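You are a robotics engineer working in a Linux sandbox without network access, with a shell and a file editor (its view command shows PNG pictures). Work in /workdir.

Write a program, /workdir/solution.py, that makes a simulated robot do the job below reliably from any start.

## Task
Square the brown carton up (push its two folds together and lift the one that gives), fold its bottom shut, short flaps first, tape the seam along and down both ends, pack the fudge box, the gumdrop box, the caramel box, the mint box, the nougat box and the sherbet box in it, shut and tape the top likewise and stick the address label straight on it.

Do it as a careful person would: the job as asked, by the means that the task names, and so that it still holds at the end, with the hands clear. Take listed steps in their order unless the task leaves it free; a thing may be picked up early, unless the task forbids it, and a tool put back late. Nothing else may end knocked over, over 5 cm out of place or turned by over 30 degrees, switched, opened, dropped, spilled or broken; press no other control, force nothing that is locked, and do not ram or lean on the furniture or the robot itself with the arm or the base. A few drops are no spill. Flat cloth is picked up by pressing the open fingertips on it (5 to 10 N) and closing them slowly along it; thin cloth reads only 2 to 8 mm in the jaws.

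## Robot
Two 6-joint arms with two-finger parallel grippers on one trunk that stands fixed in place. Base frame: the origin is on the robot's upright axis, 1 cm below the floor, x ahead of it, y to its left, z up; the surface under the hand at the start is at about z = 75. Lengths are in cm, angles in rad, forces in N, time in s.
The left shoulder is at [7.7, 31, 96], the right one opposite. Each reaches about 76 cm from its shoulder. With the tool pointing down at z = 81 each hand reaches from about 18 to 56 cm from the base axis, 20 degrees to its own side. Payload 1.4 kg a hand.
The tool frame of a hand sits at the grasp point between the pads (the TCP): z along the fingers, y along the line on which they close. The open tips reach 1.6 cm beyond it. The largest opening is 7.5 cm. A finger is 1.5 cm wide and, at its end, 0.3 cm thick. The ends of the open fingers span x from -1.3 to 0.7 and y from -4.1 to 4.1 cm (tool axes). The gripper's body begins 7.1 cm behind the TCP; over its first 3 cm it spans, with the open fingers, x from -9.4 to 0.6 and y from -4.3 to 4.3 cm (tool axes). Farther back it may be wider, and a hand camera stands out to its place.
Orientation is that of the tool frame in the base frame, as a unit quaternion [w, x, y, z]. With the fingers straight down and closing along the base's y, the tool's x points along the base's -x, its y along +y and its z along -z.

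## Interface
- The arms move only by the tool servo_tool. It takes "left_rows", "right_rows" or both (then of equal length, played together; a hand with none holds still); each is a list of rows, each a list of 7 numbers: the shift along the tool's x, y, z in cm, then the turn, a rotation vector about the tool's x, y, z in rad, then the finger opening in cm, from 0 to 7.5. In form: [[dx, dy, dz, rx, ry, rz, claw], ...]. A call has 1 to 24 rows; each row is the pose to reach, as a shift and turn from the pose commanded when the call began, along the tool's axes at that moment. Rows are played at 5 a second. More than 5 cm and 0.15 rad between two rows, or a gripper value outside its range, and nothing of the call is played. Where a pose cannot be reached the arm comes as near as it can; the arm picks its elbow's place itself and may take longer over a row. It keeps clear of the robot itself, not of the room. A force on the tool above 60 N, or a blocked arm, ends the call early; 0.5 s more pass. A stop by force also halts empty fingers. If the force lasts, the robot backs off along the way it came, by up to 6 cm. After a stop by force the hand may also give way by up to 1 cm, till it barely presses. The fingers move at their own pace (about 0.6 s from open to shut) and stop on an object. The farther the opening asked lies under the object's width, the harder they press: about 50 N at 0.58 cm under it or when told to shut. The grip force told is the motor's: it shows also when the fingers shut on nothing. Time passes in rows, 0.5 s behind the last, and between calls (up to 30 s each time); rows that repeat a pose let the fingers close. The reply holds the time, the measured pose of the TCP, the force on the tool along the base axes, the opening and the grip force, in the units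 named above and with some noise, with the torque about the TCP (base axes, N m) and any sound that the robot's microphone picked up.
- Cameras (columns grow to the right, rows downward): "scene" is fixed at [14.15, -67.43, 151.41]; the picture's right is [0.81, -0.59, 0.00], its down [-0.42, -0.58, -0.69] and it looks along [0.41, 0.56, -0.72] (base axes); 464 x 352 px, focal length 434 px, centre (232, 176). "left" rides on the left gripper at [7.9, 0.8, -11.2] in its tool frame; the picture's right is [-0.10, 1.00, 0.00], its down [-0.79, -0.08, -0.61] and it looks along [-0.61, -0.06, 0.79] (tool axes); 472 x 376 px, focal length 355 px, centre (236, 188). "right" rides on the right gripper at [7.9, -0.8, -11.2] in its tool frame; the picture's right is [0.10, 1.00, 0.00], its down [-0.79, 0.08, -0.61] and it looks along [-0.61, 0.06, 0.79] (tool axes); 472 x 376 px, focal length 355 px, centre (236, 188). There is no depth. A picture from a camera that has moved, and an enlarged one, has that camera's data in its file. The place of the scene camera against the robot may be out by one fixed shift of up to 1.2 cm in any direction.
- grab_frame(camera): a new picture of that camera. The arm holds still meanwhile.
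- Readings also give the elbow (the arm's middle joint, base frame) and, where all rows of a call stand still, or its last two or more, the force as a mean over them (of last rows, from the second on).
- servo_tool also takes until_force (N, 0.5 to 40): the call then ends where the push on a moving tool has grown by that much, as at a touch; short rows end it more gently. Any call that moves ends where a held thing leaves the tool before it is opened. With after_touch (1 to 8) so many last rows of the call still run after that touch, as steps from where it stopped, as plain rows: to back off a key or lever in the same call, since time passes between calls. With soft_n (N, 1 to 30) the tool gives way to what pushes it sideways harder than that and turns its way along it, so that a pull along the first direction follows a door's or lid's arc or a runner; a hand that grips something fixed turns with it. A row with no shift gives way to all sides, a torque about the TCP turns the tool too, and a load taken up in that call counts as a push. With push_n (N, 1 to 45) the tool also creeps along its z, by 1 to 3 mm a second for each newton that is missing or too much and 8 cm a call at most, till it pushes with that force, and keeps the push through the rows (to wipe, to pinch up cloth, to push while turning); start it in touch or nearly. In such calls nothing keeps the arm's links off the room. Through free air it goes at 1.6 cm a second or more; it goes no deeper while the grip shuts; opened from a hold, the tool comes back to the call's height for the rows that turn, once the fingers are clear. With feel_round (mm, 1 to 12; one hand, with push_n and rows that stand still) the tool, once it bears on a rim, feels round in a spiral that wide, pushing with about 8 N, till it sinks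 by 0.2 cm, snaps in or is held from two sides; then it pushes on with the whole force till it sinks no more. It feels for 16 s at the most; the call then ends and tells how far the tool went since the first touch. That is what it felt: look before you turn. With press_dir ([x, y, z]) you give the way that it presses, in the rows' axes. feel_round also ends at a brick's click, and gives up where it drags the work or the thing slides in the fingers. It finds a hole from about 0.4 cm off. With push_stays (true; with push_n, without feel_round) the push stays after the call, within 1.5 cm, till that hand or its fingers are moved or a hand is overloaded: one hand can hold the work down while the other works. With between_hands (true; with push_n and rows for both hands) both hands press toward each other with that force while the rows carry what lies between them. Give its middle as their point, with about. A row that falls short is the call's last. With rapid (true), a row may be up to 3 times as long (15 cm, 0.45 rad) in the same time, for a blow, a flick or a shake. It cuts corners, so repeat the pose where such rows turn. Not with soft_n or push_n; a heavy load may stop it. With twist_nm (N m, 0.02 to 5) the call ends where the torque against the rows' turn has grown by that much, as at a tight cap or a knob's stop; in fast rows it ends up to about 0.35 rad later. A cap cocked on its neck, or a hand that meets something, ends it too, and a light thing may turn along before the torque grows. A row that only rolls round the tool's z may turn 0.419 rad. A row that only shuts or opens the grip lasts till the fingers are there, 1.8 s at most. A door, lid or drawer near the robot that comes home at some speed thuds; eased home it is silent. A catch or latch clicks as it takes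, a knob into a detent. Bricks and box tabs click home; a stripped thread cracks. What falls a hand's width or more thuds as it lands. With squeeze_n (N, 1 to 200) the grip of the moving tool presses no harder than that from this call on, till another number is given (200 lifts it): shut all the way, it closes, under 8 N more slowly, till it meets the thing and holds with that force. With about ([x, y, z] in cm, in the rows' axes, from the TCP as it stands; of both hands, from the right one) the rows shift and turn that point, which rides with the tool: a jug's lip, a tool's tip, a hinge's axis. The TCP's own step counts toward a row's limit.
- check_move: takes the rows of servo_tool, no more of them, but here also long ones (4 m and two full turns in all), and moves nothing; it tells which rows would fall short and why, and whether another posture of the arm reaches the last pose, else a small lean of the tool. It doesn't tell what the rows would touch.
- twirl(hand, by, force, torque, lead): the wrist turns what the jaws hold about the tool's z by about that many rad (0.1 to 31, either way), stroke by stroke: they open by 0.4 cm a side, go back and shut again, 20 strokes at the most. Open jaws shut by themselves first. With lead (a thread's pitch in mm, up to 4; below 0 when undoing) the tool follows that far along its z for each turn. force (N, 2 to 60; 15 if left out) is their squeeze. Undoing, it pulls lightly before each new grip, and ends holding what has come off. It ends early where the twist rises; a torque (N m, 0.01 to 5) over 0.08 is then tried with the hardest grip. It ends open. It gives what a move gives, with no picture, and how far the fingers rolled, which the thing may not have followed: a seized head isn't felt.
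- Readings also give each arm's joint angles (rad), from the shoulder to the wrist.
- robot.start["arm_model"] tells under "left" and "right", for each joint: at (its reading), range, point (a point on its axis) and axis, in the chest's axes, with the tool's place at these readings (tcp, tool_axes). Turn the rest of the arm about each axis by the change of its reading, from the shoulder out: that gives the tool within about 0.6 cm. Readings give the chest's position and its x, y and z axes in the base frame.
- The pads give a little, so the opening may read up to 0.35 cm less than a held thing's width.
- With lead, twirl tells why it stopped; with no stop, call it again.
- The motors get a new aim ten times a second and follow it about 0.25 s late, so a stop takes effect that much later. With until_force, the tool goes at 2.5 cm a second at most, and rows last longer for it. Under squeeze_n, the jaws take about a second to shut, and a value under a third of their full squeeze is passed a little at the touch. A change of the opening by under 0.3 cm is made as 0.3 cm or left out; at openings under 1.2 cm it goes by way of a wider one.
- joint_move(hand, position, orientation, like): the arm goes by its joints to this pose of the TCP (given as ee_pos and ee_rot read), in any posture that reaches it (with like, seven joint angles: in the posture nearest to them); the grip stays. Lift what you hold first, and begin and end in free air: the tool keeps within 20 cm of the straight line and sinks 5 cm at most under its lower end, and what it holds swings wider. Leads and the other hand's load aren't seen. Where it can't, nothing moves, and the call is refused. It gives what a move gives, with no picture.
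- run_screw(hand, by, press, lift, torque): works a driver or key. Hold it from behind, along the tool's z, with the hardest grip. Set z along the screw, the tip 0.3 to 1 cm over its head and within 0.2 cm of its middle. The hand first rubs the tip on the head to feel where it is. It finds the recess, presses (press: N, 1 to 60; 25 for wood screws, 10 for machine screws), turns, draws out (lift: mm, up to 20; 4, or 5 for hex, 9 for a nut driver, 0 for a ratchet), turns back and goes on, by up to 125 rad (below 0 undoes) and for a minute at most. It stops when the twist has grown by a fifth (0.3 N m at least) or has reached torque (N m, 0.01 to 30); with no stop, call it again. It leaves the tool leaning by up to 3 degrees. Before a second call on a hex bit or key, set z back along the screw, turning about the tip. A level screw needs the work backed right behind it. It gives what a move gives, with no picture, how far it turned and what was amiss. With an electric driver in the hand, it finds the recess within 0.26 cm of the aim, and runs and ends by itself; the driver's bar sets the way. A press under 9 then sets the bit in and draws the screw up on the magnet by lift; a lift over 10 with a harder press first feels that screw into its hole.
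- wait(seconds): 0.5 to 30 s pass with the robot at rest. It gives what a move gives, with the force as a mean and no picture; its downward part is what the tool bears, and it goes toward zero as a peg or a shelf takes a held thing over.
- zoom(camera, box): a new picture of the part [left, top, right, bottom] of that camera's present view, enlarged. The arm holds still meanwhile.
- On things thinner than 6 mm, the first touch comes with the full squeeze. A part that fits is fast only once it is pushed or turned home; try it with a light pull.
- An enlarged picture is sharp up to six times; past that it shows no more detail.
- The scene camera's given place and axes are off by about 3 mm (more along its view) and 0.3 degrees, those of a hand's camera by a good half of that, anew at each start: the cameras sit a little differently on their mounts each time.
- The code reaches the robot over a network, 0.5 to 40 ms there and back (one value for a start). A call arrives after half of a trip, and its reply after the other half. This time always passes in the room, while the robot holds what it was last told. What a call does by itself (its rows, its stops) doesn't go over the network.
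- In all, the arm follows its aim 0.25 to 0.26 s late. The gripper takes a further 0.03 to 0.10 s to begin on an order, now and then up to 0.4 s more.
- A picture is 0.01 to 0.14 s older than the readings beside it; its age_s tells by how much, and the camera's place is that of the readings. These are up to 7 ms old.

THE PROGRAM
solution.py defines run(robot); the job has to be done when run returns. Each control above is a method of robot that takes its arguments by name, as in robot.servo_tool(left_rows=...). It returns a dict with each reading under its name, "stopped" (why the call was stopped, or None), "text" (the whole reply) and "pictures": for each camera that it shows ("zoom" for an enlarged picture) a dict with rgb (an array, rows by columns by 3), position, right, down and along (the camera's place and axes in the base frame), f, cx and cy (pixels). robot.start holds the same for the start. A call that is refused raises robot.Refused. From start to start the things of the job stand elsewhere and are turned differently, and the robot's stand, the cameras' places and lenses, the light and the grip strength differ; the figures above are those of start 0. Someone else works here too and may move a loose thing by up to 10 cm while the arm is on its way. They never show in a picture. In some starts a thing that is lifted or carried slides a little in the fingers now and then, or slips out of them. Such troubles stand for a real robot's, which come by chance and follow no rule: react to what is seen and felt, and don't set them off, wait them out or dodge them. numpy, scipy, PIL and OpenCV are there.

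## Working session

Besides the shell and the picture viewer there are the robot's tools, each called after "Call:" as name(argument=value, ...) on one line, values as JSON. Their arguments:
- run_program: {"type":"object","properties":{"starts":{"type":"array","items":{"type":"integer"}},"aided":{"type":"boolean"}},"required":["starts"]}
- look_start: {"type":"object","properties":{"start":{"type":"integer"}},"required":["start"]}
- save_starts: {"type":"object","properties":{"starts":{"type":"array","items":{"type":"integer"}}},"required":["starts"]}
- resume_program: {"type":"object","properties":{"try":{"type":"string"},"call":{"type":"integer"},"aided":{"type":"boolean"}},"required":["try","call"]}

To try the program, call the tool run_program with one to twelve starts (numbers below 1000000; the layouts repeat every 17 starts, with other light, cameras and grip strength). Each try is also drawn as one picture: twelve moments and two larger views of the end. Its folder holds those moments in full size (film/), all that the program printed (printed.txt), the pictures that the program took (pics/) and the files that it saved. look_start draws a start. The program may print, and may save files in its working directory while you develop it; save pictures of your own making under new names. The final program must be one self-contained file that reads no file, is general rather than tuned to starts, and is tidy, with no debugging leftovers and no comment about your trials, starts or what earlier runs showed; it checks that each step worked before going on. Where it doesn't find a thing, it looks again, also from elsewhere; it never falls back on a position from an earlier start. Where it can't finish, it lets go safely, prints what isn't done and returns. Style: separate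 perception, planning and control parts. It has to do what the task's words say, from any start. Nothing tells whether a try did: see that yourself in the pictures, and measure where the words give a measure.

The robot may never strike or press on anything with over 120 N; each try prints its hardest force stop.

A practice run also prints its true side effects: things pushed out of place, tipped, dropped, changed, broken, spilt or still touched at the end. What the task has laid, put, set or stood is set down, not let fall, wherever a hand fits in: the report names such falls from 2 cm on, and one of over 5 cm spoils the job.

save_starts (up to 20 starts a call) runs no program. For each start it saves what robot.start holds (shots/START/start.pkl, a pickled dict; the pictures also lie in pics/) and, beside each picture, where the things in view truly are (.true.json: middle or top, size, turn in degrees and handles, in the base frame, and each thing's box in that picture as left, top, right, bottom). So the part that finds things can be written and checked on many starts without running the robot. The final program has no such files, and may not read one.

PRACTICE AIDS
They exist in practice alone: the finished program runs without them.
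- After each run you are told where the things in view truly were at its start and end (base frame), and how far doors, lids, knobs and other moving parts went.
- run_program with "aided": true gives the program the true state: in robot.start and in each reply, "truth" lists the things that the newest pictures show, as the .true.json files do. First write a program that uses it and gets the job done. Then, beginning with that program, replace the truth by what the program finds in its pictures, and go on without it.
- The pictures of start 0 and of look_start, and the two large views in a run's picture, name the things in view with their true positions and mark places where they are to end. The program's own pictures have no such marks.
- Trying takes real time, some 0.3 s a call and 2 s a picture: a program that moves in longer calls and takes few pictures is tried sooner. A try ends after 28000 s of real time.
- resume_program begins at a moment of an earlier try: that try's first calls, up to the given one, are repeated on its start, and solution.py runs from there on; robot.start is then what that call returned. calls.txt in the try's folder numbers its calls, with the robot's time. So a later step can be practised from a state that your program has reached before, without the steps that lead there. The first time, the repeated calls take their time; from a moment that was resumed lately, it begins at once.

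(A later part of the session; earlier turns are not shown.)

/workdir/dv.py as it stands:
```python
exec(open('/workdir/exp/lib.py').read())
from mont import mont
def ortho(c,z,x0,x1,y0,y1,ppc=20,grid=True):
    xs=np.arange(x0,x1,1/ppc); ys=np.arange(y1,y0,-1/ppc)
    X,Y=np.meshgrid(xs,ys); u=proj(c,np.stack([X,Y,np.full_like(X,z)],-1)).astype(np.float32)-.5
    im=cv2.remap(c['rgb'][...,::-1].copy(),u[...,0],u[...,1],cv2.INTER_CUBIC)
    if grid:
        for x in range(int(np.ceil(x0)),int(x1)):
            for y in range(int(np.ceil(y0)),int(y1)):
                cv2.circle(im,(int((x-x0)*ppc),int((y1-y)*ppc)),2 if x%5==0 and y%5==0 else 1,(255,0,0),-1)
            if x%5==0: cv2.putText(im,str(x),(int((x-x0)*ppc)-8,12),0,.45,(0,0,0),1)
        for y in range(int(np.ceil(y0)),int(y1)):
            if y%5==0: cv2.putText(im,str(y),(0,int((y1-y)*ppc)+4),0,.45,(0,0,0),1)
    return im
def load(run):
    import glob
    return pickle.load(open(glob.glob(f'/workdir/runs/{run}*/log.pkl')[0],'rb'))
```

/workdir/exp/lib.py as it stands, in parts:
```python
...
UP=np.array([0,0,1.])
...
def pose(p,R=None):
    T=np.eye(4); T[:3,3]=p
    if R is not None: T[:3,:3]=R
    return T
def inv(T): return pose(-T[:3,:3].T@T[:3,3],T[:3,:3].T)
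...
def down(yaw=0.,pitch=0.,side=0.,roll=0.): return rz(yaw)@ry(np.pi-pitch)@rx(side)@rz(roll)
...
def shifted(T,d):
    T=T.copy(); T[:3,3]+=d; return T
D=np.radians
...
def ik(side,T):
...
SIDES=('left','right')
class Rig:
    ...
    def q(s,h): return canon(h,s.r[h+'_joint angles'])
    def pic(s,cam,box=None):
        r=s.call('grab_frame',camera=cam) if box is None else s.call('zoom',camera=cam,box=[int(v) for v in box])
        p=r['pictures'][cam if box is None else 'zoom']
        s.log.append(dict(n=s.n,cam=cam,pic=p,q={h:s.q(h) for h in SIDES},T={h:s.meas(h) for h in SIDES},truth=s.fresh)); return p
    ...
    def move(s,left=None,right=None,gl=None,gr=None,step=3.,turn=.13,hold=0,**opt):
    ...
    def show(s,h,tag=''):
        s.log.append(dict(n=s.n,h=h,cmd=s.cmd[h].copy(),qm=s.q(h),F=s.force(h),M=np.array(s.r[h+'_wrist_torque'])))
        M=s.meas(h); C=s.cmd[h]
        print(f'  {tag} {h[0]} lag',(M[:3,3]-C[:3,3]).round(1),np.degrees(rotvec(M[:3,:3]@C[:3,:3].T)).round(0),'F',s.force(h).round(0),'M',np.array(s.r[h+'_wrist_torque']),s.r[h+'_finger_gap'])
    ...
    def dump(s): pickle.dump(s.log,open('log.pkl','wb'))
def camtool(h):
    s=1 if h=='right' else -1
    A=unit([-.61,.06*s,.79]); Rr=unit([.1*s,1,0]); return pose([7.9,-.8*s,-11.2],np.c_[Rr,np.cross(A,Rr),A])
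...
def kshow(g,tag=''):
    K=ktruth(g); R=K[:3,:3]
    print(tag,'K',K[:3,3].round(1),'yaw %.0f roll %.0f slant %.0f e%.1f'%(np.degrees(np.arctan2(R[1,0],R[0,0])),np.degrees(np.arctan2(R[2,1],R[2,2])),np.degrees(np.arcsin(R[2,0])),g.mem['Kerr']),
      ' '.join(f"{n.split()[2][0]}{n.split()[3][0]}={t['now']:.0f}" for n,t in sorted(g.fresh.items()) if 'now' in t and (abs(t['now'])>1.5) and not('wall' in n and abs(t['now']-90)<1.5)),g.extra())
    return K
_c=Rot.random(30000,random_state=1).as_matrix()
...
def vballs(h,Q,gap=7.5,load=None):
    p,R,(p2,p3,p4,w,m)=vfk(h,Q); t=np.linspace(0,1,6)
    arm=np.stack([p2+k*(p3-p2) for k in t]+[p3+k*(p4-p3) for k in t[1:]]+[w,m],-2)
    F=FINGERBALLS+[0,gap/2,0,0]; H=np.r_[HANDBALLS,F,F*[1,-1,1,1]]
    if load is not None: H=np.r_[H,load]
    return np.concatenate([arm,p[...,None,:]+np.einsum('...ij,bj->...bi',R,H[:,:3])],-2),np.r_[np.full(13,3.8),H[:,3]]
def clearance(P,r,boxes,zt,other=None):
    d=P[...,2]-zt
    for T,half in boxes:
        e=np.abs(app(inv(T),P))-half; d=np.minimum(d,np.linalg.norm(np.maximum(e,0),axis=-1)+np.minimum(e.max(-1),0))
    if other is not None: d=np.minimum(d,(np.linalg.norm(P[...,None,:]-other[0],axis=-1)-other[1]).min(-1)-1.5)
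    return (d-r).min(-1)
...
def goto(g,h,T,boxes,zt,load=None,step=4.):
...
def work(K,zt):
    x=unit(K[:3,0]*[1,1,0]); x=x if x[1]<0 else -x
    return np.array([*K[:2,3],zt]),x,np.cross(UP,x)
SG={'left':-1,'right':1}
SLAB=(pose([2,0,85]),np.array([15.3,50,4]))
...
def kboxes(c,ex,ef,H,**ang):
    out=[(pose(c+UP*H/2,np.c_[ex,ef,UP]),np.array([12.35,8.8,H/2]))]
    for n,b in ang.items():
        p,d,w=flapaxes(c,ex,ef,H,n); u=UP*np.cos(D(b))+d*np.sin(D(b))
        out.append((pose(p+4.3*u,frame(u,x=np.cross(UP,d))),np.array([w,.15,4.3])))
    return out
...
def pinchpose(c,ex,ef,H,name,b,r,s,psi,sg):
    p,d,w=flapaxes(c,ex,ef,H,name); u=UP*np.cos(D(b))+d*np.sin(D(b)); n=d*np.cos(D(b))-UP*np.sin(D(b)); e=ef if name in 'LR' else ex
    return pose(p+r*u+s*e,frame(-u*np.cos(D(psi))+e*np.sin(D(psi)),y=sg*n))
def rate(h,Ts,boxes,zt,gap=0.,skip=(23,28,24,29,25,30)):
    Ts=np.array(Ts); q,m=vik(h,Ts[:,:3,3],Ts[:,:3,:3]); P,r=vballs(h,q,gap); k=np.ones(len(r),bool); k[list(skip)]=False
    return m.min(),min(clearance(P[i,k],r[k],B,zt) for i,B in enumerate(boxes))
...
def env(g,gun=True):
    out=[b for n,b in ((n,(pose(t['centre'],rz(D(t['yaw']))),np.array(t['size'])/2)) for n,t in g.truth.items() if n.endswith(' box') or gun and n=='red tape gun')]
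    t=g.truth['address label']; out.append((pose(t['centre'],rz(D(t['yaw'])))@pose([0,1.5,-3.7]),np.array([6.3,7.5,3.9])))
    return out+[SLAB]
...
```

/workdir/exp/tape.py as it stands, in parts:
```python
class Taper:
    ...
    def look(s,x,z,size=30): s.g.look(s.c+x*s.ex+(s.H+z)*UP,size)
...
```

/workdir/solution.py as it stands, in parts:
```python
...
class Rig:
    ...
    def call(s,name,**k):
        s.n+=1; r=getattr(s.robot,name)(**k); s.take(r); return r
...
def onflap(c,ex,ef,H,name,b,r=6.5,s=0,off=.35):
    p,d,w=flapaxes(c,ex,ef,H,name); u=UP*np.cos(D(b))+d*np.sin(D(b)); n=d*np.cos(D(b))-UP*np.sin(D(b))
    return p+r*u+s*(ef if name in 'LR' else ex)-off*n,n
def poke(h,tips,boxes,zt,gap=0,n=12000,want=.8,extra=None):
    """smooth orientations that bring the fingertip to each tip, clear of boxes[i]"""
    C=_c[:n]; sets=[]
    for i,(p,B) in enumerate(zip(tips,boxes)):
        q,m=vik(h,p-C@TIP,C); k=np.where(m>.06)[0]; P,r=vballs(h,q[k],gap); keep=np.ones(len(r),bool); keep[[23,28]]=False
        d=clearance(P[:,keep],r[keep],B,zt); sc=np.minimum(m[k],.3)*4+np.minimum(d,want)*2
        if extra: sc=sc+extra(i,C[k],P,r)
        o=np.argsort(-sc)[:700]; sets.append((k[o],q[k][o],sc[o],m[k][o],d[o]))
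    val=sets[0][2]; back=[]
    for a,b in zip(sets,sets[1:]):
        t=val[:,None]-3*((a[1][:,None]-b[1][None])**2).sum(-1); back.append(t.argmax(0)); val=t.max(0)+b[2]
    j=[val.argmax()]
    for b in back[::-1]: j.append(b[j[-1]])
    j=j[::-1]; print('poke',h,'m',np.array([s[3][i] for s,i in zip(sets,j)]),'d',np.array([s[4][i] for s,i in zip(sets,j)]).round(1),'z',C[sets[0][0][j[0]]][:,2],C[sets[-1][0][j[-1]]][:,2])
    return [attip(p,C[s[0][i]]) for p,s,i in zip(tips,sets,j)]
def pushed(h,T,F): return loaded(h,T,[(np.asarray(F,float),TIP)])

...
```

View /workdir/tmp/m.png

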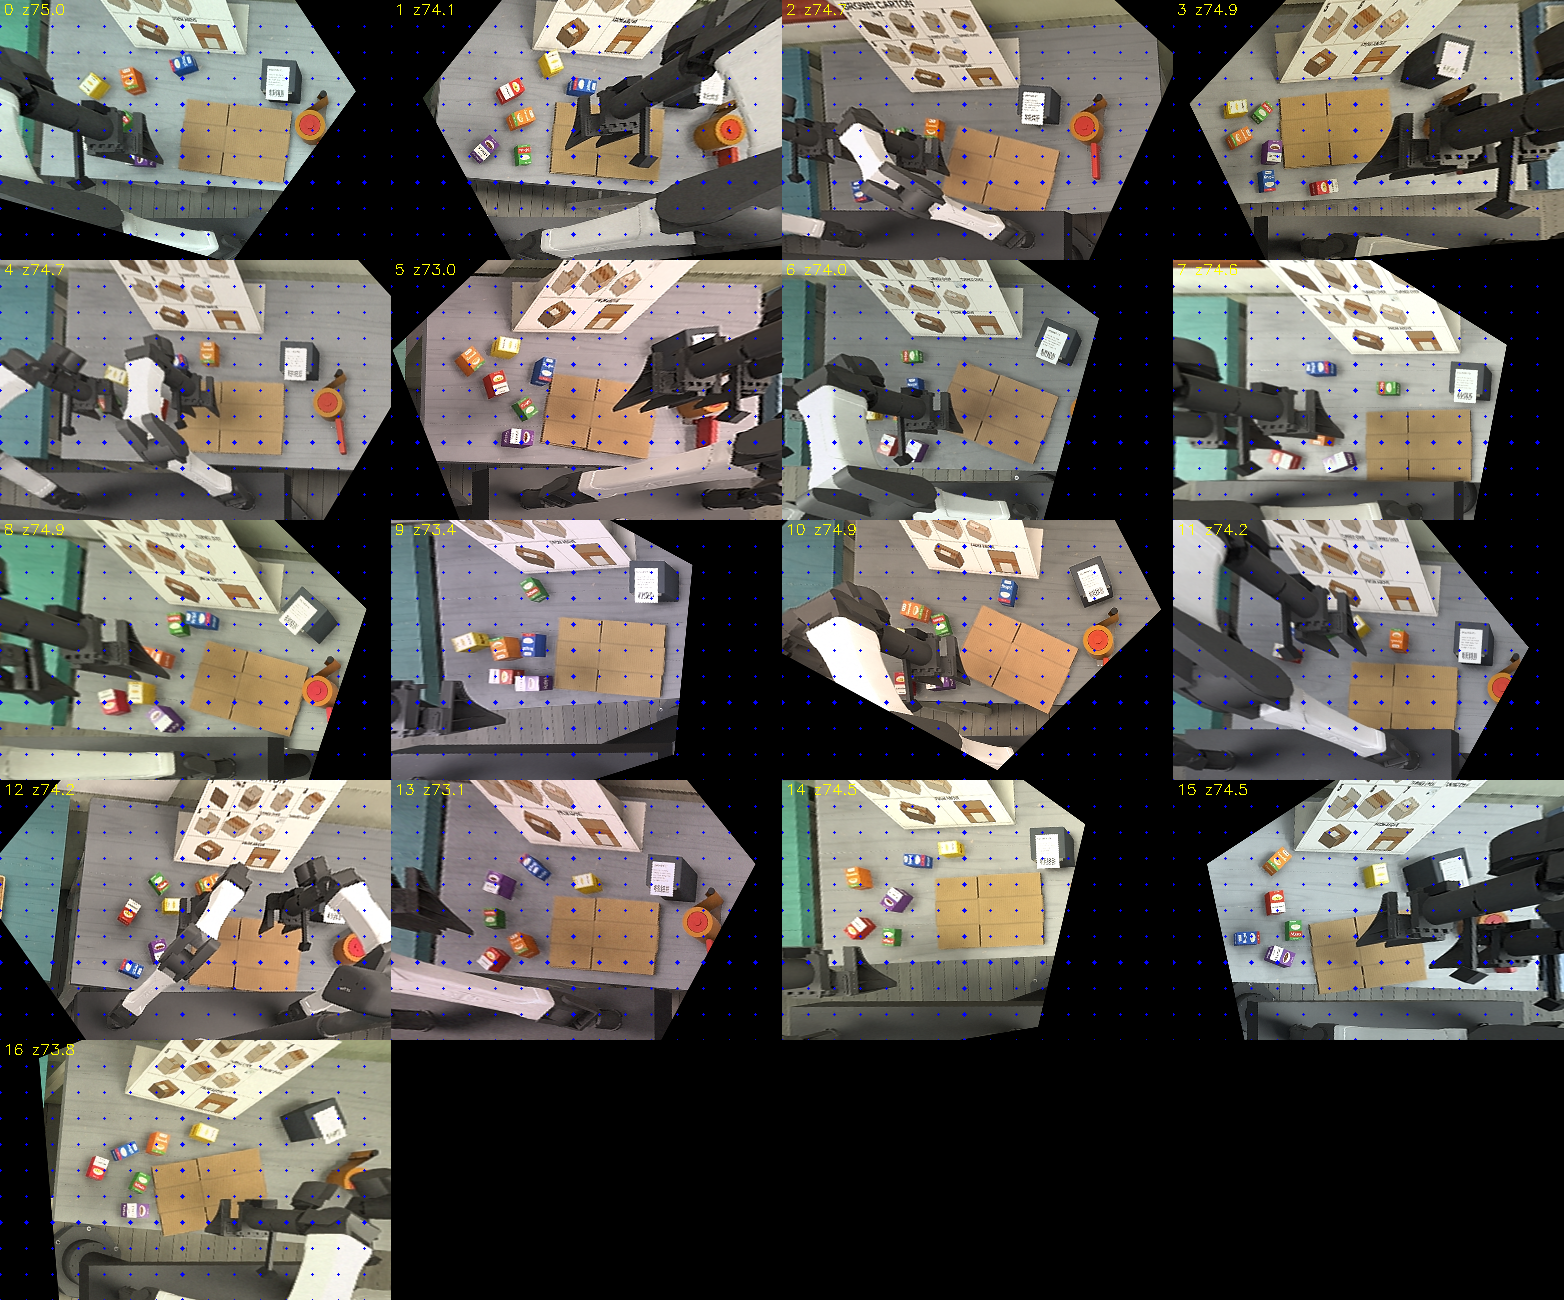

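```bash
cd /workdir
cat tmp/s4.py; python3 - <<'E'
import json
for s in range(17):
    T={}
    for c in ['scene','left','right']:
        for t in json.load(open(f'/workdir/shots/{s}/pics/000_{c}.true.json'))['things']: T[t['name']]=t
    print(s,[(n.split()[-1][:5],T[n]['centre'][:2],T[n]['yaw']) for n in ('brown carton','address label','red tape gun') if n in T],[[round(v) for v in t['centre'][:2]] for n,t in T.items() if n.endswith(' box')])
E
```

```text
import sys; sys.path.insert(0,'/workdir')
from dv import *
from dv import _c
zt=73.5; G=ggrasp(1,D(15),10); L=gunload(G)
C=_c[_c[:,2,2]<-np.cos(D(45))][:1500]
def gunq(c,ex,H,W):
    T=np.array([gunpose(c+s*ex+(H+z)*UP,-ex,D(g))@G for s,z,g in W]); return vik('right',T[:,:3,3],T[:,:3,:3])
def best(h,p,Rs,others,gap,box):
    q,m=vik(h,p-Rs@TIP,Rs); k=m>.15
    if not k.any(): return -9,None
    P,r=vballs(h,q[k],gap); d=np.min([clearance(P,r,[],0,o) for o in others],0); i=d.argmax(); return d[i],Rs[k][i][:,2]
def foldbest(k,n,ang,bs):
    B=[kboxes(*k,**ang)+[SLAB]]*len(bs); res=[]
    for h in SIDES:
      for psi in range(-60,61,15):
        for s in ((-4,0,4) if n in 'LR' else (-9,0,9)):
          for sg in (1,-1):
            Ts=[pinchpose(*k,n,b,7.6,s,psi,sg) for b in bs]
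            if min(ik(h,T)[1] for T in (Ts[0],Ts[-1]))<.05: continue
            m,d=rate(h,Ts,B,zt); res.append((min(m,.1+d*.2),h[0],psi,s,sg))
    return max(res) if res else (-1,)
for yaw in (-30,-40,-50,-62):
  for cx,cy in ((38,-4),(38,-12),(43,-4),(43,-12)):
    out=f'{yaw} {cx},{cy}'
    for H in (18.75,10.6):
        c=np.array([cx,cy,zt]); ex=rz(D(yaw))[:,0]; ef=np.cross(UP,ex); k=(c,ex,ef,H)
        q1,m1=gunq(c,ex,H,[(15,-6,-100),(13.6,-6,-100),(13,1.5,-100),(3,1.5,-90)])
        q2,m2=gunq(c,ex,H,[(3,1.5,-90),(-5,1.5,-60),(-12,1.5,-40),(-13.6,-6,-40),(-16,-6,-40)])
        o1=[vballs('right',q,2.2,L) for q in q1]; o2=[vballs('right',q,2.2,L) for q in q2]
        R1=np.array([frame(ex*np.sin(a)-UP*np.cos(a),y=sg*ef) for a in D(np.arange(0,46,5)) for sg in (1,-1)])
        d1=best('left',c+(H+.35)*UP-8*ex,R1,o1,7.5,None)[0]
        d2=max((best('left',c+(H+.35)*UP+s*ex+6.5*ef,C,o2,0,None)[0],s) for s in (-6,0,6))
        f=[foldbest(k,n,a,bs)[0] for n,a,bs in (('L',dict(N=0,F=0),(0,20,42)),('R',dict(N=0,F=0),(0,20,42)),('N',dict(F=0),(0,25,50)),('F',dict(N=0),(0,25,50)))]
        out+=f' | gun {m1.min():.2f} {m2.min():.2f} h1 {d1:.1f} h2 {d2[0]:.1f}@{d2[1]} fold '+' '.join(f'{v:.2f}' for v in f)
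    print(out)
0 [('carto', [47.1, -13.5], -98.0), ('label', [63.0, -40.9], -94.0)] [[39, 13], [44, 30], [68, 16], [53, 20], [74, -3], [66, 30]]
1 [('carto', [46.5, -4.1], -95.0), ('label', [61.4, -41.0], -95.0), ('gun', [44.2, -52.7], 5.0)] [[42, 35], [64, 25], [54, 21], [40, 20], [66, -2], [74, 10]]
2 [('carto', [34.9, -5.5], -104.0), ('label', [54.3, -30.1], -94.0)] [[37, 18], [49, 11], [47, 25], [25, 39], [44, 35]]
3 [('carto', [49.7, 18.0], -86.0), ('label', [69.7, -22.1], -104.0)] [[41, 35], [28, 15], [46, 47], [56, 38], [30, 36], [57, 48]]
4 [('carto', [40.3, -9.7], -92.0), ('label', [56.9, -45.9], -92.0)] [[31, 8], [43, 9], [64, -11], [45, 28], [60, 3], [55, 24]]
5 [('carto', [40.7, -2.2], -99.0), ('label', [59.1, -38.4], -84.0)] [[30, 22], [51, 30], [59, 40], [42, 19], [56, 12], [65, 27]]
6 [('carto', [45.2, -4.4], -111.0), ('label', [64.1, -36.0], -113.0)] [[27, 18], [30, 28], [41, 22], [63, 20], [51, 18], [41, 35]]
7 [('carto', [28.9, -15.3], -89.0), ('label', [49.4, -45.4], -94.0)] [[23, 5], [24, 27], [33, 12], [51, -12], [58, 13], [40, 27]]
8 [('carto', [37.6, -18.5], -105.0), ('label', [58.2, -50.6], -132.0)] [[23, 3], [30, 23], [46, 7], [59, -1], [60, -10], [33, 12]]
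9 [('carto', [47.4, -7.9], -95.0), ('label', [70.2, -36.0], -91.0)] [[37, 10], [40, 21], [50, 21], [72, 11], [51, 11], [52, 34]]
10 [('carto', [49.7, -12.1], -115.0), ('label', [70.2, -50.8], -69.0)] [[37, 8], [36, 22], [64, 17], [59, 8], [71, -18], [53, 22]]
11 [('carto', [30.4, -11.6], -94.0), ('label', [45.9, -48.3], -94.0)] [[28, 24], [47, 22], [52, -20], [57, 6], [56, 18], [57, -4]]
12 [('carto', [34.1, -14.7], -96.0), ('label', [48.0, -51.9], -96.0)] [[34, 10], [49, 22], [59, -8], [60, 10], [28, 21], [51, 5]]
13 [('carto', [40.6, -4.5], -95.0), ('label', [55.5, -41.4], -95.0)] [[58, 25], [30, 28], [36, 16], [46, 28], [65, 12], [59, -8]]
14 [('label', [68.4, -37.6], -87.0)] [[53, 22], [43, 37], [61, 37], [39, 25], [68, 15], [72, 2]]
15 [('carto', [33.2, 3.5], -82.0), ('label', [59.9, -27.1], -75.0)] [[32, 29], [53, 31], [68, 30], [42, 24], [39, 42], [63, -7]]
16 [('carto', [40.2, -1.2], -80.0), ('label', [65.3, -45.4], -66.0)] [[35, 20], [51, 34], [60, 11], [45, 18], [57, 24], [64, -6]]
```

```bash
cd /workdir; python3 - <<'E'
import json,numpy as np
S={}
for s in range(17):
    T={}
    for c in ['scene','left','right']:
        for t in json.load(open(f'/workdir/shots/{s}/pics/000_{c}.true.json'))['things']: T[t['name']]=t
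    for n,t in T.items():
        if n.endswith(' box'): S.setdefault(n,[]).append(t['size']+[t['tilt']])
for n,v in S.items(): v=np.array(v); print(n,len(v),v.min(0),v.max(0))
print([t for n,t in T.items() if n.startswith('goal') or n=='mint box'])
E
cat > exp/e17.py <<'E'
def run(robot):
    g=Rig(robot,'/workdir/runs/027_start13/m3.pkl'); zt=73.1; H=18.75
    c,ex,ef=work(g.mem['K'],zt); k=(c,ex,ef,H)
    g.move(**{h:shifted(g.cmd[h],5*UP+3*SG[h]*ex) for h in SIDES},gl=4)
    box=env(g)+kboxes(*k,L=64,R=64,N=0,F=0); goto(g,'right',pose([30,-35,99],down(0,D(30))),box,zt)
    bs=(0,20,40,52); res=[]
    for n in 'NF':
      for psi in range(-60,61,10):
        for s in (-9,-6,-3,0,3,6,9):
          for sg in (1,-1):
            m,d=rate('left',[pinchpose(*k,n,b,7.6,s,psi,sg) for b in bs],[kboxes(*k,L=80,R=80,**{'F' if n=='N' else 'N':0})+[SLAB]]*4,zt); res.append((min(m,.1+d*.2),n,psi,s,sg))
    print(max(res)); _,n,psi,s,sg=max(res)
    F=lambda b:pinchpose(*k,n,b,7.6,s,psi,sg)
    goto(g,'left',F(0)@pose([0,0,-5]),box,zt); g.move(left=F(0)); g.move(gl=0); g.pic('scene'); kshow(g,'pinch')
    for b in (6,12,20,30,40,52):
        g.move(left=F(b),step=1,turn=.08); kshow(g,b); g.show('left')
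    g.look(c+20*UP,50); g.dump()
E
./mk exp/e17.py
```

```text
fudge box 16 [4.8 7.4 3.1 0. ] [5.6 8.6 3.7 0. ]
gumdrop box 17 [4.6 7.2 2.6 0. ] [5.4 8.4 3.  0. ]
caramel box 17 [4.6 6.9 3.  0. ] [5.4 8.1 3.5 0. ]
mint box 17 [4.2 6.5 2.  0. ] [4.9 7.6 2.4 0. ]
nougat box 17 [4.1 7.4 2.6 0. ] [4.8 8.6 3.  0. ]
sherbet box 17 [4.4 6.7 2.8 0. ] [5.2 7.8 3.2 0. ]
[{'name': 'mint box', 'centre': [45.3, 17.8, 74.9], 'size': [4.6, 7.2, 2.2], 'yaw': -117.0, 'tilt': 0, 'foot_top_z': [73.7, 76.0], 'box': [435, 158, 472, 215]}]
```

Call:
resume_program(try="027_start13", call=89, aided=true)

```text
start 13: the program ran to its end; ended at 166 s after 14 calls; force stops 0; side effects: parcel back bottom is still touched; picture: runs/036_start13/film.png
truly, at the start (base frame, cm): brown carton middle [40.6, -4.5, 73.3], turned -95.0 degrees; fudge box middle [58.2, 24.9, 74.7], turned 73.0 degrees; brown carton inside top [36.2, -4.1, 81.9], turned -95.0 degrees; gumdrop box middle [30.4, 27.7, 74.4], turned 48.0 degrees; caramel box middle [35.7, 16.3, 74.6], turned -63.0 degrees; mint box middle [46.1, 28.1, 74.2], turned 93.0 degrees; nougat box middle [65.1, 12.2, 74.4], turned 136.0 degrees; sherbet box middle [58.8, -7.6, 74.5], turned -169.0 degrees; address label middle [55.5, -41.4, 80.6], turned -95.0 degrees; brown carton left bottom flap middle [32.0, -0.2, 74.0], turned to 0.0 degrees (shut 90.0, open 0.0); brown carton left wall middle [40.9, -1.0, 74.0], turned to 2.0 degrees (shut 90.0, open 0.0); brown carton front bottom flap middle [31.3, -3.7, 73.3], turned to 0.0 degrees (shut 90.0, open 0.0); brown carton back bottom flap middle [29.8, -20.6, 74.2], turned to 0.0 degrees (shut 90.0, open 0.0); brown carton left top flap middle [49.9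, -1.7, 74.0], turned to 0.0 degrees (shut 90.0, open 0.0); brown carton right bottom flap middle [29.9, -24.1, 73.6], turned to -0.0 degrees (shut 90.0, open 0.0); brown carton back wall middle [39.2, -21.4, 74.2], turned to 178.0 degrees (shut 90.0, open 0.0)
truly, at the end (base frame, cm): brown carton middle [31.6, -2.8, 86.4], turned -95.0 degrees; gumdrop box middle [30.4, 27.7, 74.4], turned 48.0 degrees; caramel box middle [35.7, 16.3, 74.6], turned -63.0 degrees; nougat box middle [65.1, 12.2, 74.4], turned 136.0 degrees; sherbet box middle [58.8, -7.6, 74.5], turned -169.0 degrees; address label middle [55.5, -41.4, 80.6], turned -95.0 degrees; brown carton left bottom flap middle [39.8, 5.0, 94.0], turned to 64.3 degrees (shut 90.0, open 0.0); brown carton back bottom flap middle [46.8, -3.9, 98.4], turned to 5.7 degrees (shut 90.0, open 0.0); brown carton left wall middle [41.2, 8.6, 87.5], turned to 89.8 degrees (shut 90.0, open 0.0); brown carton back wall middle [48.7, -4.3, 89.2], turned to 90.1 degrees (shut 90.0, open 0.0); brown carton front bottom flap middle [30.0, -2.4, 95.7], turned to -1.4 degrees (shut 90.0, open 0.0); brown carton right bottom flap middle [38.4, -11.5, 94.4], turned to 65.7 degrees (shut 90.0, open 0.0); brown carton left top flap middle [42.6, 8.2, 78.6], turned to 0.1 degrees (shut 90.0, open 0.0); brown carton right wall middle [39.1, -15.7, 88.2], turned to 89.8 degrees (shut 90.0, open 0.0); brown carton back top flap middle [50.0, -4.7, 79.9], turned to 1.2 degrees (shut 90.0, open 0.0); brown carton front top flap middle [33.9, -3.3, 77.4], turned to 12.7 degrees (shut 90.0, open 0.0)
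truly, parts that move: brown carton left bottom flap turns from 90 (shut) to 0 (open) degrees: 0 at the start, 0 to 64.3 on the way, 64.3 at the end; brown carton left wall turns from 90 (shut) to 0 (open) degrees: 2 at the start, 2 to 89.9 on the way, 89.8 at the end; brown carton front bottom flap turns from 90 (shut) to 0 (open) degrees: 0 at the start, -1.5 to 0 on the way, -1.4 at the end; brown carton back bottom flap turns from 90 (shut) to 0 (open) degrees: 0 at the start, -2.7 to 5.7 on the way, 5.7 at the end; brown carton left top flap turns from 90 (shut) to 0 (open) degrees: 0 at the start, 0 to 0.1 on the way, 0.1 at the end; brown carton right bottom flap turns from 90 (shut) to 0 (open) degrees: -0 at the start, -0 to 65.7 on the way, 65.7 at the end; brown carton back wall turns from 90 (shut) to 0 (open) degrees: 178 at the start, 90.1 to 178 on the way, 90.1 at the end; brown carton right wall turns from 90 (shut) to 0 (open) degrees: 87.7 at the start, 87.1 to 89.9 on the way, 89.8 at the end
(np.float64(0.23293601841701062), 'F', 60, -9, 1)
pinch K [44.8 -3.6 86.7] yaw -94 roll -180 slant 0 e0.3 bb=-2 bw=93 lb=64 lw=87 rb=65 rw=87 
6 K [44.7 -3.7 86.8] yaw -93 roll -180 slant 0 e0.2 bb=3 lb=64 rb=65 
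   l lag [ 0.   0.3 -0.6] [-0.  2.  0.] F [8. 1. 0.] M [ 0.25  0.16 -0.16] 0.29
12 K [44.3 -3.9 87. ] yaw -92 roll -178 slant 0 e0.1 bb=5 lb=64 rb=65 
   l lag [-0.1  0.3 -0.2] [-0.  3.  0.] F [5. 1. 2.] M [ 0.34  0.33 -0.12] 0.29
20 K [43.6 -3.7 87.4] yaw -92 roll -176 slant 1 e0.1 bb=6 lb=64 rb=65 
   l lag [-0.3  0.4  0.7] [-1.  6.  1.] F [4. 2. 6.] M [ 0.86  0.89 -0.4 ] 0.32
30 K [42.8 -3.6 87.8] yaw -92 roll -173 slant 1 e0.1 bb=6 ft=3 lb=64 rb=66 
   l lag [-0.4  0.6  1.7] [-2.  9.  1.] F [ 3.  4. 10.] M [ 1.7   1.55 -0.64] 0.54
40 K [41.8 -3.5 87.9] yaw -93 roll -172 slant 1 e0.1 bb=6 ft=6 lb=64 rb=66 
   l lag [-0.5  0.6  2.6] [-4. 10.  1.] F [ 1.  4. 12.] M [ 1.7   1.8  -0.55] 0.9
52 K [40.1 -3.6 87.8] yaw -95 roll -171 slant 2 e0.1 bb=6 ft=13 lb=64 rb=66 
   l lag [-0.7  0.3  3.6] [-6. 12. -1.] F [-0.  4. 15.] M [ 1.63  2.21 -0.42] 1.44
```

```bash
cd /workdir
cat > exp/e18.py <<'E'
def run(robot):
    g=Rig(robot,'/workdir/runs/027_start13/m3.pkl'); zt=73.1; H=18.75
    c,ex,ef=work(g.mem['K'],zt); k=(c,ex,ef,H); park=pose([30,-35,99],down(0,D(30)))
    g.move(**{h:shifted(g.cmd[h],5*UP+3*SG[h]*ex) for h in SIDES})
    for top,w in ((122,20),(130,5),(138,5),(146,5)):
        k=(c,ex,ef,H); box=env(g)+kboxes(*k,L=64,R=64,N=0,F=0); bs=[45,70,90,110,top]; path={}; g.move(gl=0,gr=0)
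        for h,n in (('left','L'),('right','R')):
            C=[onflap(*k,n,b,6.5) for b in bs]
            path[h]=poke(h,[p for p,_ in C],[kboxes(*k,L=b,R=b,N=0,F=0)[1:]+[(pose(c+25*UP-SG[h]*10*ex,np.c_[ex,ef,UP]),np.array([10.5,40,40])),(pose(c+SG[h]*12.2*ex+9.2*UP,np.c_[ex,ef,UP]),np.array([.15,8.6,9.2]))] for b in bs],zt)
            path[h]=[pushed(h,T,m*(0 if b<60 else 3)) for T,(_,m),b in zip(path[h],C,bs)]
            goto(g,h,path[h][0],box,zt)
        g.move(**{h:path[h][1:] for h in SIDES},step=1); g.pic('scene'); kshow(g,top); g.call('wait',seconds=w)
        g.move(**{h:path[h][-2::-1] for h in SIDES},step=1.5); g.move(gl=4); goto(g,'right',park,box,zt); g.pic('scene'); c,ex,ef=work(kshow(g,'rest'),zt); k=(c,ex,ef,H)
        F=lambda b:pinchpose(*k,'F',b,7.6,-9,60,1)
        goto(g,'left',F(0)@pose([0,0,-5]),box,zt); g.move(left=F(0)); g.move(gl=0); g.pic('scene')
        for b in (15,28,42):
            g.move(left=F(b),step=1,turn=.08); kshow(g,b); now=g.truth['brown carton back bottom flap']['now']
            if now<b-15: break
        else: break
        g.move(left=F(-4),step=1); g.move(gl=4); g.move(left=F(-4)@pose([0,0,-6])); g.pic('scene'); c,ex,ef=work(kshow(g,'back'),zt)
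    g.look(c+20*UP,50); g.dump()
E
./mk exp/e18.py; sed -i "s/; print('poke',h,'m'/; 0 and print('poke',h,'m'/" solution.py
```

```text
(no output)
```

Call:
resume_program(try="027_start13", call=89, aided=true)

```text
start 13: the program ran to its end; ended at 325 s after 86 calls; force stops 0; side effects: parcel left is still touched; picture: runs/037_start13/film.png
truly, at the start (base frame, cm): brown carton middle [40.6, -4.5, 73.3], turned -95.0 degrees; fudge box middle [58.2, 24.9, 74.7], turned 73.0 degrees; brown carton inside top [36.2, -4.1, 81.9], turned -95.0 degrees; gumdrop box middle [30.4, 27.7, 74.4], turned 48.0 degrees; caramel box middle [35.7, 16.3, 74.6], turned -63.0 degrees; mint box middle [46.1, 28.1, 74.2], turned 93.0 degrees; nougat box middle [65.1, 12.2, 74.4], turned 136.0 degrees; sherbet box middle [58.8, -7.6, 74.5], turned -169.0 degrees; address label middle [55.5, -41.4, 80.6], turned -95.0 degrees; brown carton left bottom flap middle [32.0, -0.2, 74.0], turned to 0.0 degrees (shut 90.0, open 0.0); brown carton left wall middle [40.9, -1.0, 74.0], turned to 2.0 degrees (shut 90.0, open 0.0); brown carton front bottom flap middle [31.3, -3.7, 73.3], turned to 0.0 degrees (shut 90.0, open 0.0); brown carton back bottom flap middle [29.8, -20.6, 74.2], turned to 0.0 degrees (shut 90.0, open 0.0); brown carton left top flap middle [49.9, -1.7, 74.0], turned to 0.0 degrees (shut 90.0, open 0.0); brown carton right bottom flap middle [29.9, -24.1, 73.6], turned to -0.0 degrees (shut 90.0, open 0.0); brown carton back wall middle [39.2, -21.4, 74.2], turned to 178.0 degrees (shut 90.0, open 0.0)
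truly, at the end (base frame, cm): brown carton middle [30.8, -17.8, 85.7], turned -90.0 degrees; nougat box middle [65.1, 12.2, 74.4], turned 136.0 degrees; sherbet box middle [58.8, -7.6, 74.5], turned -169.0 degrees; address label middle [55.5, -41.4, 80.6], turned -95.0 degrees; brown carton left wall middle [30.9, -8.4, 97.7], turned to 92.6 degrees (shut 90.0, open 0.0); brown carton left bottom flap middle [36.9, -8.5, 93.6], turned to 71.2 degrees (shut 90.0, open 0.0); brown carton left top flap middle [21.9, -8.4, 97.6], turned to 1.3 degrees (shut 90.0, open 0.0); brown carton back wall middle [30.9, -0.5, 85.4], turned to 87.4 degrees (shut 90.0, open 0.0); brown carton back bottom flap middle [40.3, -0.3, 85.4], turned to -2.6 degrees (shut 90.0, open 0.0); brown carton back top flap middle [21.5, -0.5, 85.4], turned to 1.2 degrees (shut 90.0, open 0.0); brown carton front top flap middle [21.4, -17.7, 85.7], turned to 1.1 degrees (shut 90.0, open 0.0); brown carton front bottom flap middle [40.2, -18.0, 85.7], turned to -1.3 degrees (shut 90.0, open 0.0); brown carton right bottom flap middle [36.9, -9.9, 77.5], turned to 71.8 degrees (shut 90.0, open 0.0); brown carton right wall middle [30.9, -9.9, 73.4], turned to 92.6 degrees (shut 90.0, open 0.0); brown carton right top flap middle [21.9, -9.8, 73.5], turned to 1.3 degrees (shut 90.0, open 0.0); red tape gun middle [38.4, -53.1, 76.0], turned 5.0 degrees
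truly, parts that move: brown carton left bottom flap turns from 90 (shut) to 0 (open) degrees: 0 at the start, 0 to 123 on the way, 71.2 at the end; brown carton left wall turns from 90 (shut) to 0 (open) degrees: 2 at the start, 2 to 94 on the way, 92.6 at the end; brown carton front bottom flap turns from 90 (shut) to 0 (open) degrees: 0 at the start, -14.2 to 1.4 on the way, -1.3 at the end; brown carton back bottom flap turns from 90 (shut) to 0 (open) degrees: 0 at the start, -14.9 to 9.5 on the way, -2.6 at the end; brown carton left top flap turns from 90 (shut) to 0 (open) degrees: 0 at the start, 0 to 1.4 on the way, 1.3 at the end; brown carton right bottom flap turns from 90 (shut) to 0 (open) degrees: -0 at the start, -0 to 123.7 on the way, 71.8 at the end; brown carton back wall turns from 90 (shut) to 0 (open) degrees: 178 at the start, 86 to 178 on the way, 87.4 at the end; brown carton right wall turns from 90 (shut) to 0 (open) degrees: 87.7 at the start, 83.8 to 94 on the way, 92.6 at the end
122 K [44.8 -3.6 86.7] yaw -94 roll -180 slant 0 e0.2 bb=-3 bw=92 lb=123 lw=88 rb=124 rw=88 
rest K [44.7 -3.6 86.7] yaw -94 roll -180 slant 0 e0.3 bb=-3 bw=92 lb=74 lw=88 rb=75 rw=88 
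15 K [44.2 -3.7 87. ] yaw -92 roll -178 slant 0 e0.1 bb=9 lb=74 rb=75 
28 K [43.2 -3.8 87.9] yaw -92 roll -174 slant 2 e0.1 bb=10 lb=74 rb=76 
move: margin left -0.22 [-0.07  1.22  0.24  1.76  1.05 -1.57]
back K [44.9 -3.4 86.7] yaw -92 roll 180 slant 0 e0.1 bb=-3 lb=74 rb=75 
move: margin left -0.22 [-0.07  1.22  0.24  1.76  1.05 -1.57]
move: margin left -0.2 [-0.08  1.19  0.27  1.74  1.03 -1.47]
STOP 116 stopped in row 11 (left hand): the held thing left the tool; the commanded pose is now the measured one
130 K [ 34.7 -10.3  87.9] yaw 118 roll -88 slant -53 e0.2 bb=2 bw=92 lb=73 lw=88 rb=74 rw=88 
rest K [34.  -8.4 85.5] yaw 82 roll -90 slant -88 e0.3 bw=92 lb=73 lw=88 rb=73 rw=88 
15 K [34.  -8.4 85.5] yaw 82 roll -90 slant -88 e0.3 bw=92 lb=73 lw=88 rb=73 rw=88 
back K [34.  -8.4 85.5] yaw 82 roll -90 slant -88 e0.3 bw=92 lb=73 lw=88 rb=73 rw=88 
138 K [34.2 -7.  85.4] yaw -99 roll 89 slant -88 e0.4 bb=-7 bw=86 fb=-7 lb=73 lw=94 rb=73 rw=94 
rest K [34.3 -8.  85.4] yaw 85 roll -90 slant -88 e0.3 bb=-3 bw=92 lb=72 lw=88 rb=73 rw=88 
15 K [34.3 -8.  85.5] yaw 88 roll -87 slant -88 e0.3 bb=-3 bw=92 lb=72 lw=88 rb=73 rw=88 
back K [34.3 -8.  85.5] yaw 88 roll -87 slant -88 e0.3 bb=-3 bw=92 lb=72 lw=88 rb=73 rw=88 
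146 K [34.4 -6.8 85.4] yaw -95 roll 90 slant -88 e0.4 bb=-5 bw=86 fb=-5 lb=72 lw=94 rb=73 rw=94 
rest K [34.2 -7.6 85.6] yaw 20 roll -156 slant -88 e0.2 bb=-3 lb=72 rb=72 
goto: margin left -2.244526745106358 [-0.54  1.36  0.24  2.37  0.74 -0.56]
move: margin left -2.24 [-0.54  1.36  0.24  2.37  0.74 -0.56]
move: margin left -2.08 [-0.56  1.37  0.24  2.34  0.76 -0.58]
move: margin left -1.92 [-0.59  1.38  0.24  2.31  0.78 -0.6 ]
move: margin left -1.85 [-0.58  1.38  0.24  2.29  0.8  -0.56]
15 K [ 30.7 -10.9  85.5] yaw 73 roll -107 slant -87 e0.4 bb=-9 bw=95 fb=-8 lb=72 lw=85 rb=72 rw=85 
move: margin left -2.0 [-0.6   1.39  0.24  2.33  0.75 -0.65]
move: margin left -2.0 [-0.6   1.39  0.24  2.33  0.75 -0.65]
move: margin left -2.4 [-0.54  1.36  0.24  2.39  0.71 -0.6 ]
back K [30.9 -9.1 85.5] yaw -87 roll 93 slant -88 e0.3 bb=-3 bw=87 lb=71 lw=93 rb=72 rw=93
```

```bash
cd /workdir; sed -i 's/((122,20),(130,5),(138,5),(146,5))/((129,5),(134,5),(139,5),(144,5))/; s/g.move(left=F(-4)@pose(\[0,0,-6\]))/g.move(left=shifted(F(0),4*UP+3*ex))/; s/F(0)@pose(\[0,0,-5\])/shifted(F(0),4*UP+3*ex)/; s/g.move(left=F(-4),step=1)/g.move(left=F(0),step=1)/' exp/e18.py; ./mk exp/e18.py; sed -i "s/; print('poke',h,'m'/; 0 and print('poke',h,'m'/" solution.py
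```

```text
(no output)
```

Call:
resume_program(try="027_start13", call=89, aided=true)

```text
start 13: the program ran to its end; ended at 270 s after 65 calls; force stops 0; side effects: parcel back bottom is still touched; picture: runs/038_start13/film.png
truly, at the start (base frame, cm): brown carton middle [40.6, -4.5, 73.3], turned -95.0 degrees; fudge box middle [58.2, 24.9, 74.7], turned 73.0 degrees; brown carton inside top [36.2, -4.1, 81.9], turned -95.0 degrees; gumdrop box middle [30.4, 27.7, 74.4], turned 48.0 degrees; caramel box middle [35.7, 16.3, 74.6], turned -63.0 degrees; mint box middle [46.1, 28.1, 74.2], turned 93.0 degrees; nougat box middle [65.1, 12.2, 74.4], turned 136.0 degrees; sherbet box middle [58.8, -7.6, 74.5], turned -169.0 degrees; address label middle [55.5, -41.4, 80.6], turned -95.0 degrees; brown carton left bottom flap middle [32.0, -0.2, 74.0], turned to 0.0 degrees (shut 90.0, open 0.0); brown carton left wall middle [40.9, -1.0, 74.0], turned to 2.0 degrees (shut 90.0, open 0.0); brown carton front bottom flap middle [31.3, -3.7, 73.3], turned to 0.0 degrees (shut 90.0, open 0.0); brown carton back bottom flap middle [29.8, -20.6, 74.2], turned to 0.0 degrees (shut 90.0, open 0.0); brown carton left top flap middle [49.9, -1.7, 74.0], turned to 0.0 degrees (shut 90.0, open 0.0); brown carton right bottom flap middle [29.9, -24.1, 73.6], turned to -0.0 degrees (shut 90.0, open 0.0); brown carton back wall middle [39.2, -21.4, 74.2], turned to 178.0 degrees (shut 90.0, open 0.0)
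truly, at the end (base frame, cm): brown carton middle [36.3, -3.1, 87.2], turned -91.0 degrees; gumdrop box middle [30.4, 27.7, 74.4], turned 48.0 degrees; caramel box middle [35.7, 16.3, 74.6], turned -63.0 degrees; mint box middle [46.1, 28.1, 74.2], turned 93.0 degrees; sherbet box middle [58.8, -7.6, 74.5], turned -169.0 degrees; address label middle [55.5, -41.4, 80.6], turned -95.0 degrees; brown carton left bottom flap middle [45.0, 4.7, 91.8], turned to 85.9 degrees (shut 90.0, open 0.0); brown carton back bottom flap middle [51.0, -3.3, 95.6], turned to 38.0 degrees (shut 90.0, open 0.0); brown carton front bottom flap middle [36.2, -2.7, 96.5], turned to -1.4 degrees (shut 90.0, open 0.0); brown carton back wall middle [53.7, -3.6, 87.2], turned to 91.2 degrees (shut 90.0, open 0.0); brown carton right bottom flap middle [45.0, -11.0, 92.3], turned to 87.6 degrees (shut 90.0, open 0.0); brown carton back top flap middle [53.5, -4.0, 77.8], turned to 1.8 degrees (shut 90.0, open 0.0); brown carton right wall middle [44.8, -15.5, 87.6], turned to 88.8 degrees (shut 90.0, open 0.0); brown carton front top flap middle [36.3, -3.4, 77.8], turned to 0.4 degrees (shut 90.0, open 0.0); brown carton right top flap middle [44.8, -15.9, 78.6], turned to -0.1 degrees (shut 90.0, open 0.0); red tape gun middle [38.4, -53.1, 76.0], turned 5.0 degrees
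truly, parts that move: brown carton left bottom flap turns from 90 (shut) to 0 (open) degrees: 0 at the start, 0 to 142.1 on the way, 85.9 at the end; brown carton left wall turns from 90 (shut) to 0 (open) degrees: 2 at the start, 2 to 90 on the way, 88.8 at the end; brown carton front bottom flap turns from 90 (shut) to 0 (open) degrees: 0 at the start, -1.5 to 0 on the way, -1.4 at the end; brown carton back bottom flap turns from 90 (shut) to 0 (open) degrees: 0 at the start, -2.7 to 38 on the way, 38 at the end; brown carton left top flap turns from 90 (shut) to 0 (open) degrees: 0 at the start, 0 to 0.1 on the way, 0.1 at the end; brown carton right bottom flap turns from 90 (shut) to 0 (open) degrees: -0 at the start, -0 to 144.1 on the way, 87.6 at the end; brown carton back wall turns from 90 (shut) to 0 (open) degrees: 178 at the start, 90 to 178 on the way, 91.2 at the end; brown carton right wall turns from 90 (shut) to 0 (open) degrees: 87.7 at the start, 87.6 to 90 on the way, 88.8 at the end
129 K [44.8 -3.6 86.7] yaw -94 roll -180 slant 0 e0.3 bb=-3 bw=92 lb=131 lw=88 rb=131 rw=88 
rest K [44.8 -3.6 86.7] yaw -94 roll -180 slant 0 e0.2 bb=-3 bw=92 lb=78 lw=88 rb=78 rw=88 
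15 K [44.8 -3.8 86.9] yaw -93 roll -180 slant 1 e0.1 bb=12 lb=78 rb=78 
28 K [43.7 -3.7 87.3] yaw -93 roll -178 slant 2 e0.1 bb=12 ft=4 lb=78 rb=79 
back K [44.8 -3.7 86.7] yaw -93 roll 180 slant 0 e0.1 lb=78 rb=78 
134 K [44.9 -3.7 86.7] yaw -93 roll -180 slant 0 e0.1 lb=136 rb=137 
rest K [44.9 -3.7 86.7] yaw -93 roll 180 slant 0 e0.1 lb=82 rb=83 
15 K [44.9 -3.6 86.9] yaw -92 roll 180 slant 1 e0.1 bb=12 lb=82 rb=83 
28 K [44.5 -3.6 87.3] yaw -92 roll -179 slant 2 e0.1 bb=20 lb=82 rb=83 
42 K [43.7 -3.5 87.8] yaw -93 roll -176 slant 2 e0.1 bb=23 lb=83 rb=84 
back K [45.  -3.7 86.7] yaw -92 roll 180 slant 0 e0.1 lb=82 rb=82 
139 K [45.  -3.7 86.7] yaw -92 roll 180 slant 0 e0.1 lb=142 rb=144 
rest K [45.  -3.7 86.7] yaw -92 roll 180 slant 0 e0.1 lb=86 rb=87 
15 K [45.  -3.5 87. ] yaw -91 roll -180 slant 1 e0.2 bb=13 bw=92 lb=86 lw=88 rb=87 rw=88 
28 K [45.  -3.3 87.1] yaw -91 roll -180 slant 2 e0.2 bb=24 bw=92 lb=86 lw=88 rb=87 rw=88 
42 K [45.  -3.3 87.2] yaw -91 roll -180 slant 2 e0.1 bb=38 lb=86 rb=88
```

```bash
cd /workdir
cat > exp/e19.py <<'E'
def run(robot):
    g=Rig(robot); rng=np.random.default_rng(1); h='left'
    B=np.array([t['centre'] for n,t in g.truth.items() if n.endswith(' box')]); zt=B[:,2].mean()-1.45; mid=B.mean(0); n=0
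    while n<36:
        R=_c[rng.integers(30000)]; d=rng.uniform(22,40); C=R@camtool(h)[:3,:3]
        if C[2,2]>-.55: continue
        T=pose(mid+rng.normal(0,2,3)*[1,1,0]-d*C[:,2],C)@inv(camtool(h)); q,m=ik(h,T)
        if m<.1 or clearance(*vballs(h,q),[SLAB],zt+4,vballs('right',g.q('right')))<3 or T[0,3]>62: continue
        goto(g,h,T,[SLAB],zt+4); g.pic(h); g.log[-1]['cmd']=T; n+=1
    g.dump()
E
./mk exp/e19.py
```

```text
(no output)
```

Call:
run_program(starts=[5], aided=true)

```text
start 5: the program ran to its end; ended at 133 s after 78 calls; force stops 0; side effects: none; picture: runs/039_start5/film.png
truly, at the start (base frame, cm): brown carton middle [40.7, -2.2, 73.2], turned -99.0 degrees; fudge box middle [30.1, 22.3, 74.8], turned -6.0 degrees; brown carton inside top [36.3, -1.5, 81.9], turned -99.0 degrees; gumdrop box middle [50.8, 30.2, 74.5], turned 107.0 degrees; caramel box middle [59.4, 40.3, 74.7], turned -50.0 degrees; mint box middle [41.8, 18.7, 74.2], turned 125.0 degrees; nougat box middle [55.7, 12.1, 74.5], turned -103.0 degrees; sherbet box middle [64.6, 26.7, 74.6], turned -10.0 degrees; address label middle [59.1, -38.4, 80.5], turned -84.0 degrees; brown carton front bottom flap middle [31.4, -0.7, 73.2], turned to 0.0 degrees (shut 90.0, open 0.0); brown carton left bottom flap middle [32.4, 2.7, 73.9], turned to 0.0 degrees (shut 90.0, open 0.0); brown carton back bottom flap middle [28.7, -17.4, 74.2], turned to 0.0 degrees (shut 90.0, open 0.0); brown carton left wall middle [41.2, 1.3, 73.9], turned to 2.0 degrees (shut 90.0, open 0.0); brown carton back wall middle [37.9, -19.0, 74.2], turned to 178.0 degrees (shut 90.0, open 0.0); brown carton front top flap middle [49.9, -3.7, 73.2], turned to 0.0 degrees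 (shut 90.0, open 0.0); brown carton left top flap middle [50.1, -0.2, 73.9], turned to 0.0 degrees (shut 90.0, open 0.0)
truly, at the end (base frame, cm): brown carton middle [40.7, -2.2, 73.2], turned -99.0 degrees; fudge box middle [30.1, 22.3, 74.8], turned -6.0 degrees; brown carton inside top [36.3, -1.5, 81.9], turned -99.0 degrees; gumdrop box middle [50.8, 30.2, 74.5], turned 107.0 degrees; caramel box middle [59.4, 40.3, 74.7], turned -50.0 degrees; mint box middle [41.8, 18.7, 74.2], turned 125.0 degrees; nougat box middle [55.7, 12.1, 74.5], turned -103.0 degrees; sherbet box middle [64.6, 26.7, 74.6], turned -10.0 degrees; brown carton front bottom flap middle [31.4, -0.7, 73.2], turned to 0.0 degrees (shut 90.0, open 0.0); brown carton left bottom flap middle [32.4, 2.7, 73.9], turned to 0.0 degrees (shut 90.0, open 0.0); brown carton back bottom flap middle [28.7, -17.4, 74.2], turned to 0.0 degrees (shut 90.0, open 0.0); brown carton left wall middle [41.2, 1.3, 73.9], turned to 2.0 degrees (shut 90.0, open 0.0); brown carton back wall middle [37.9, -19.0, 74.2], turned to 178.0 degrees (shut 90.0, open 0.0); brown carton front top flap middle [49.9, -3.7, 73.2], turned to 0.0 degrees (shut 90.0, open 0.0); brown carton left top flap middle [50.1, -0.2, 73.9], turned to 0.0 degrees (shut 90.0, open 0.0); brown carton back top flap middle [47.2, -20.5, 74.2], turned to 0.0 degrees (shut 90.0, open 0.0)
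truly, parts that move: brown carton front bottom flap turns from 90 (shut) to 0 (open) degrees: 0 at the start, 0 to 0 on the way, 0 at the end; brown carton left bottom flap turns from 90 (shut) to 0 (open) degrees: 0 at the start, 0 to 0 on the way, 0 at the end; brown carton back bottom flap turns from 90 (shut) to 0 (open) degrees: 0 at the start, 0 to 0 on the way, 0 at the end; brown carton left wall turns from 90 (shut) to 0 (open) degrees: 2 at the start, 2 to 2 on the way, 2 at the end; brown carton back wall turns from 90 (shut) to 0 (open) degrees: 178 at the start, 178 to 178 on the way, 178 at the end; brown carton front top flap turns from 90 (shut) to 0 (open) degrees: 0 at the start, 0 to 0 on the way, 0 at the end; brown carton left top flap turns from 90 (shut) to 0 (open) degrees: 0 at the start, 0 to 0 on the way, 0 at the end; brown carton back top flap turns from 90 (shut) to 0 (open) degrees: 0 at the start, 0 to 0 on the way, 0 at the end
```

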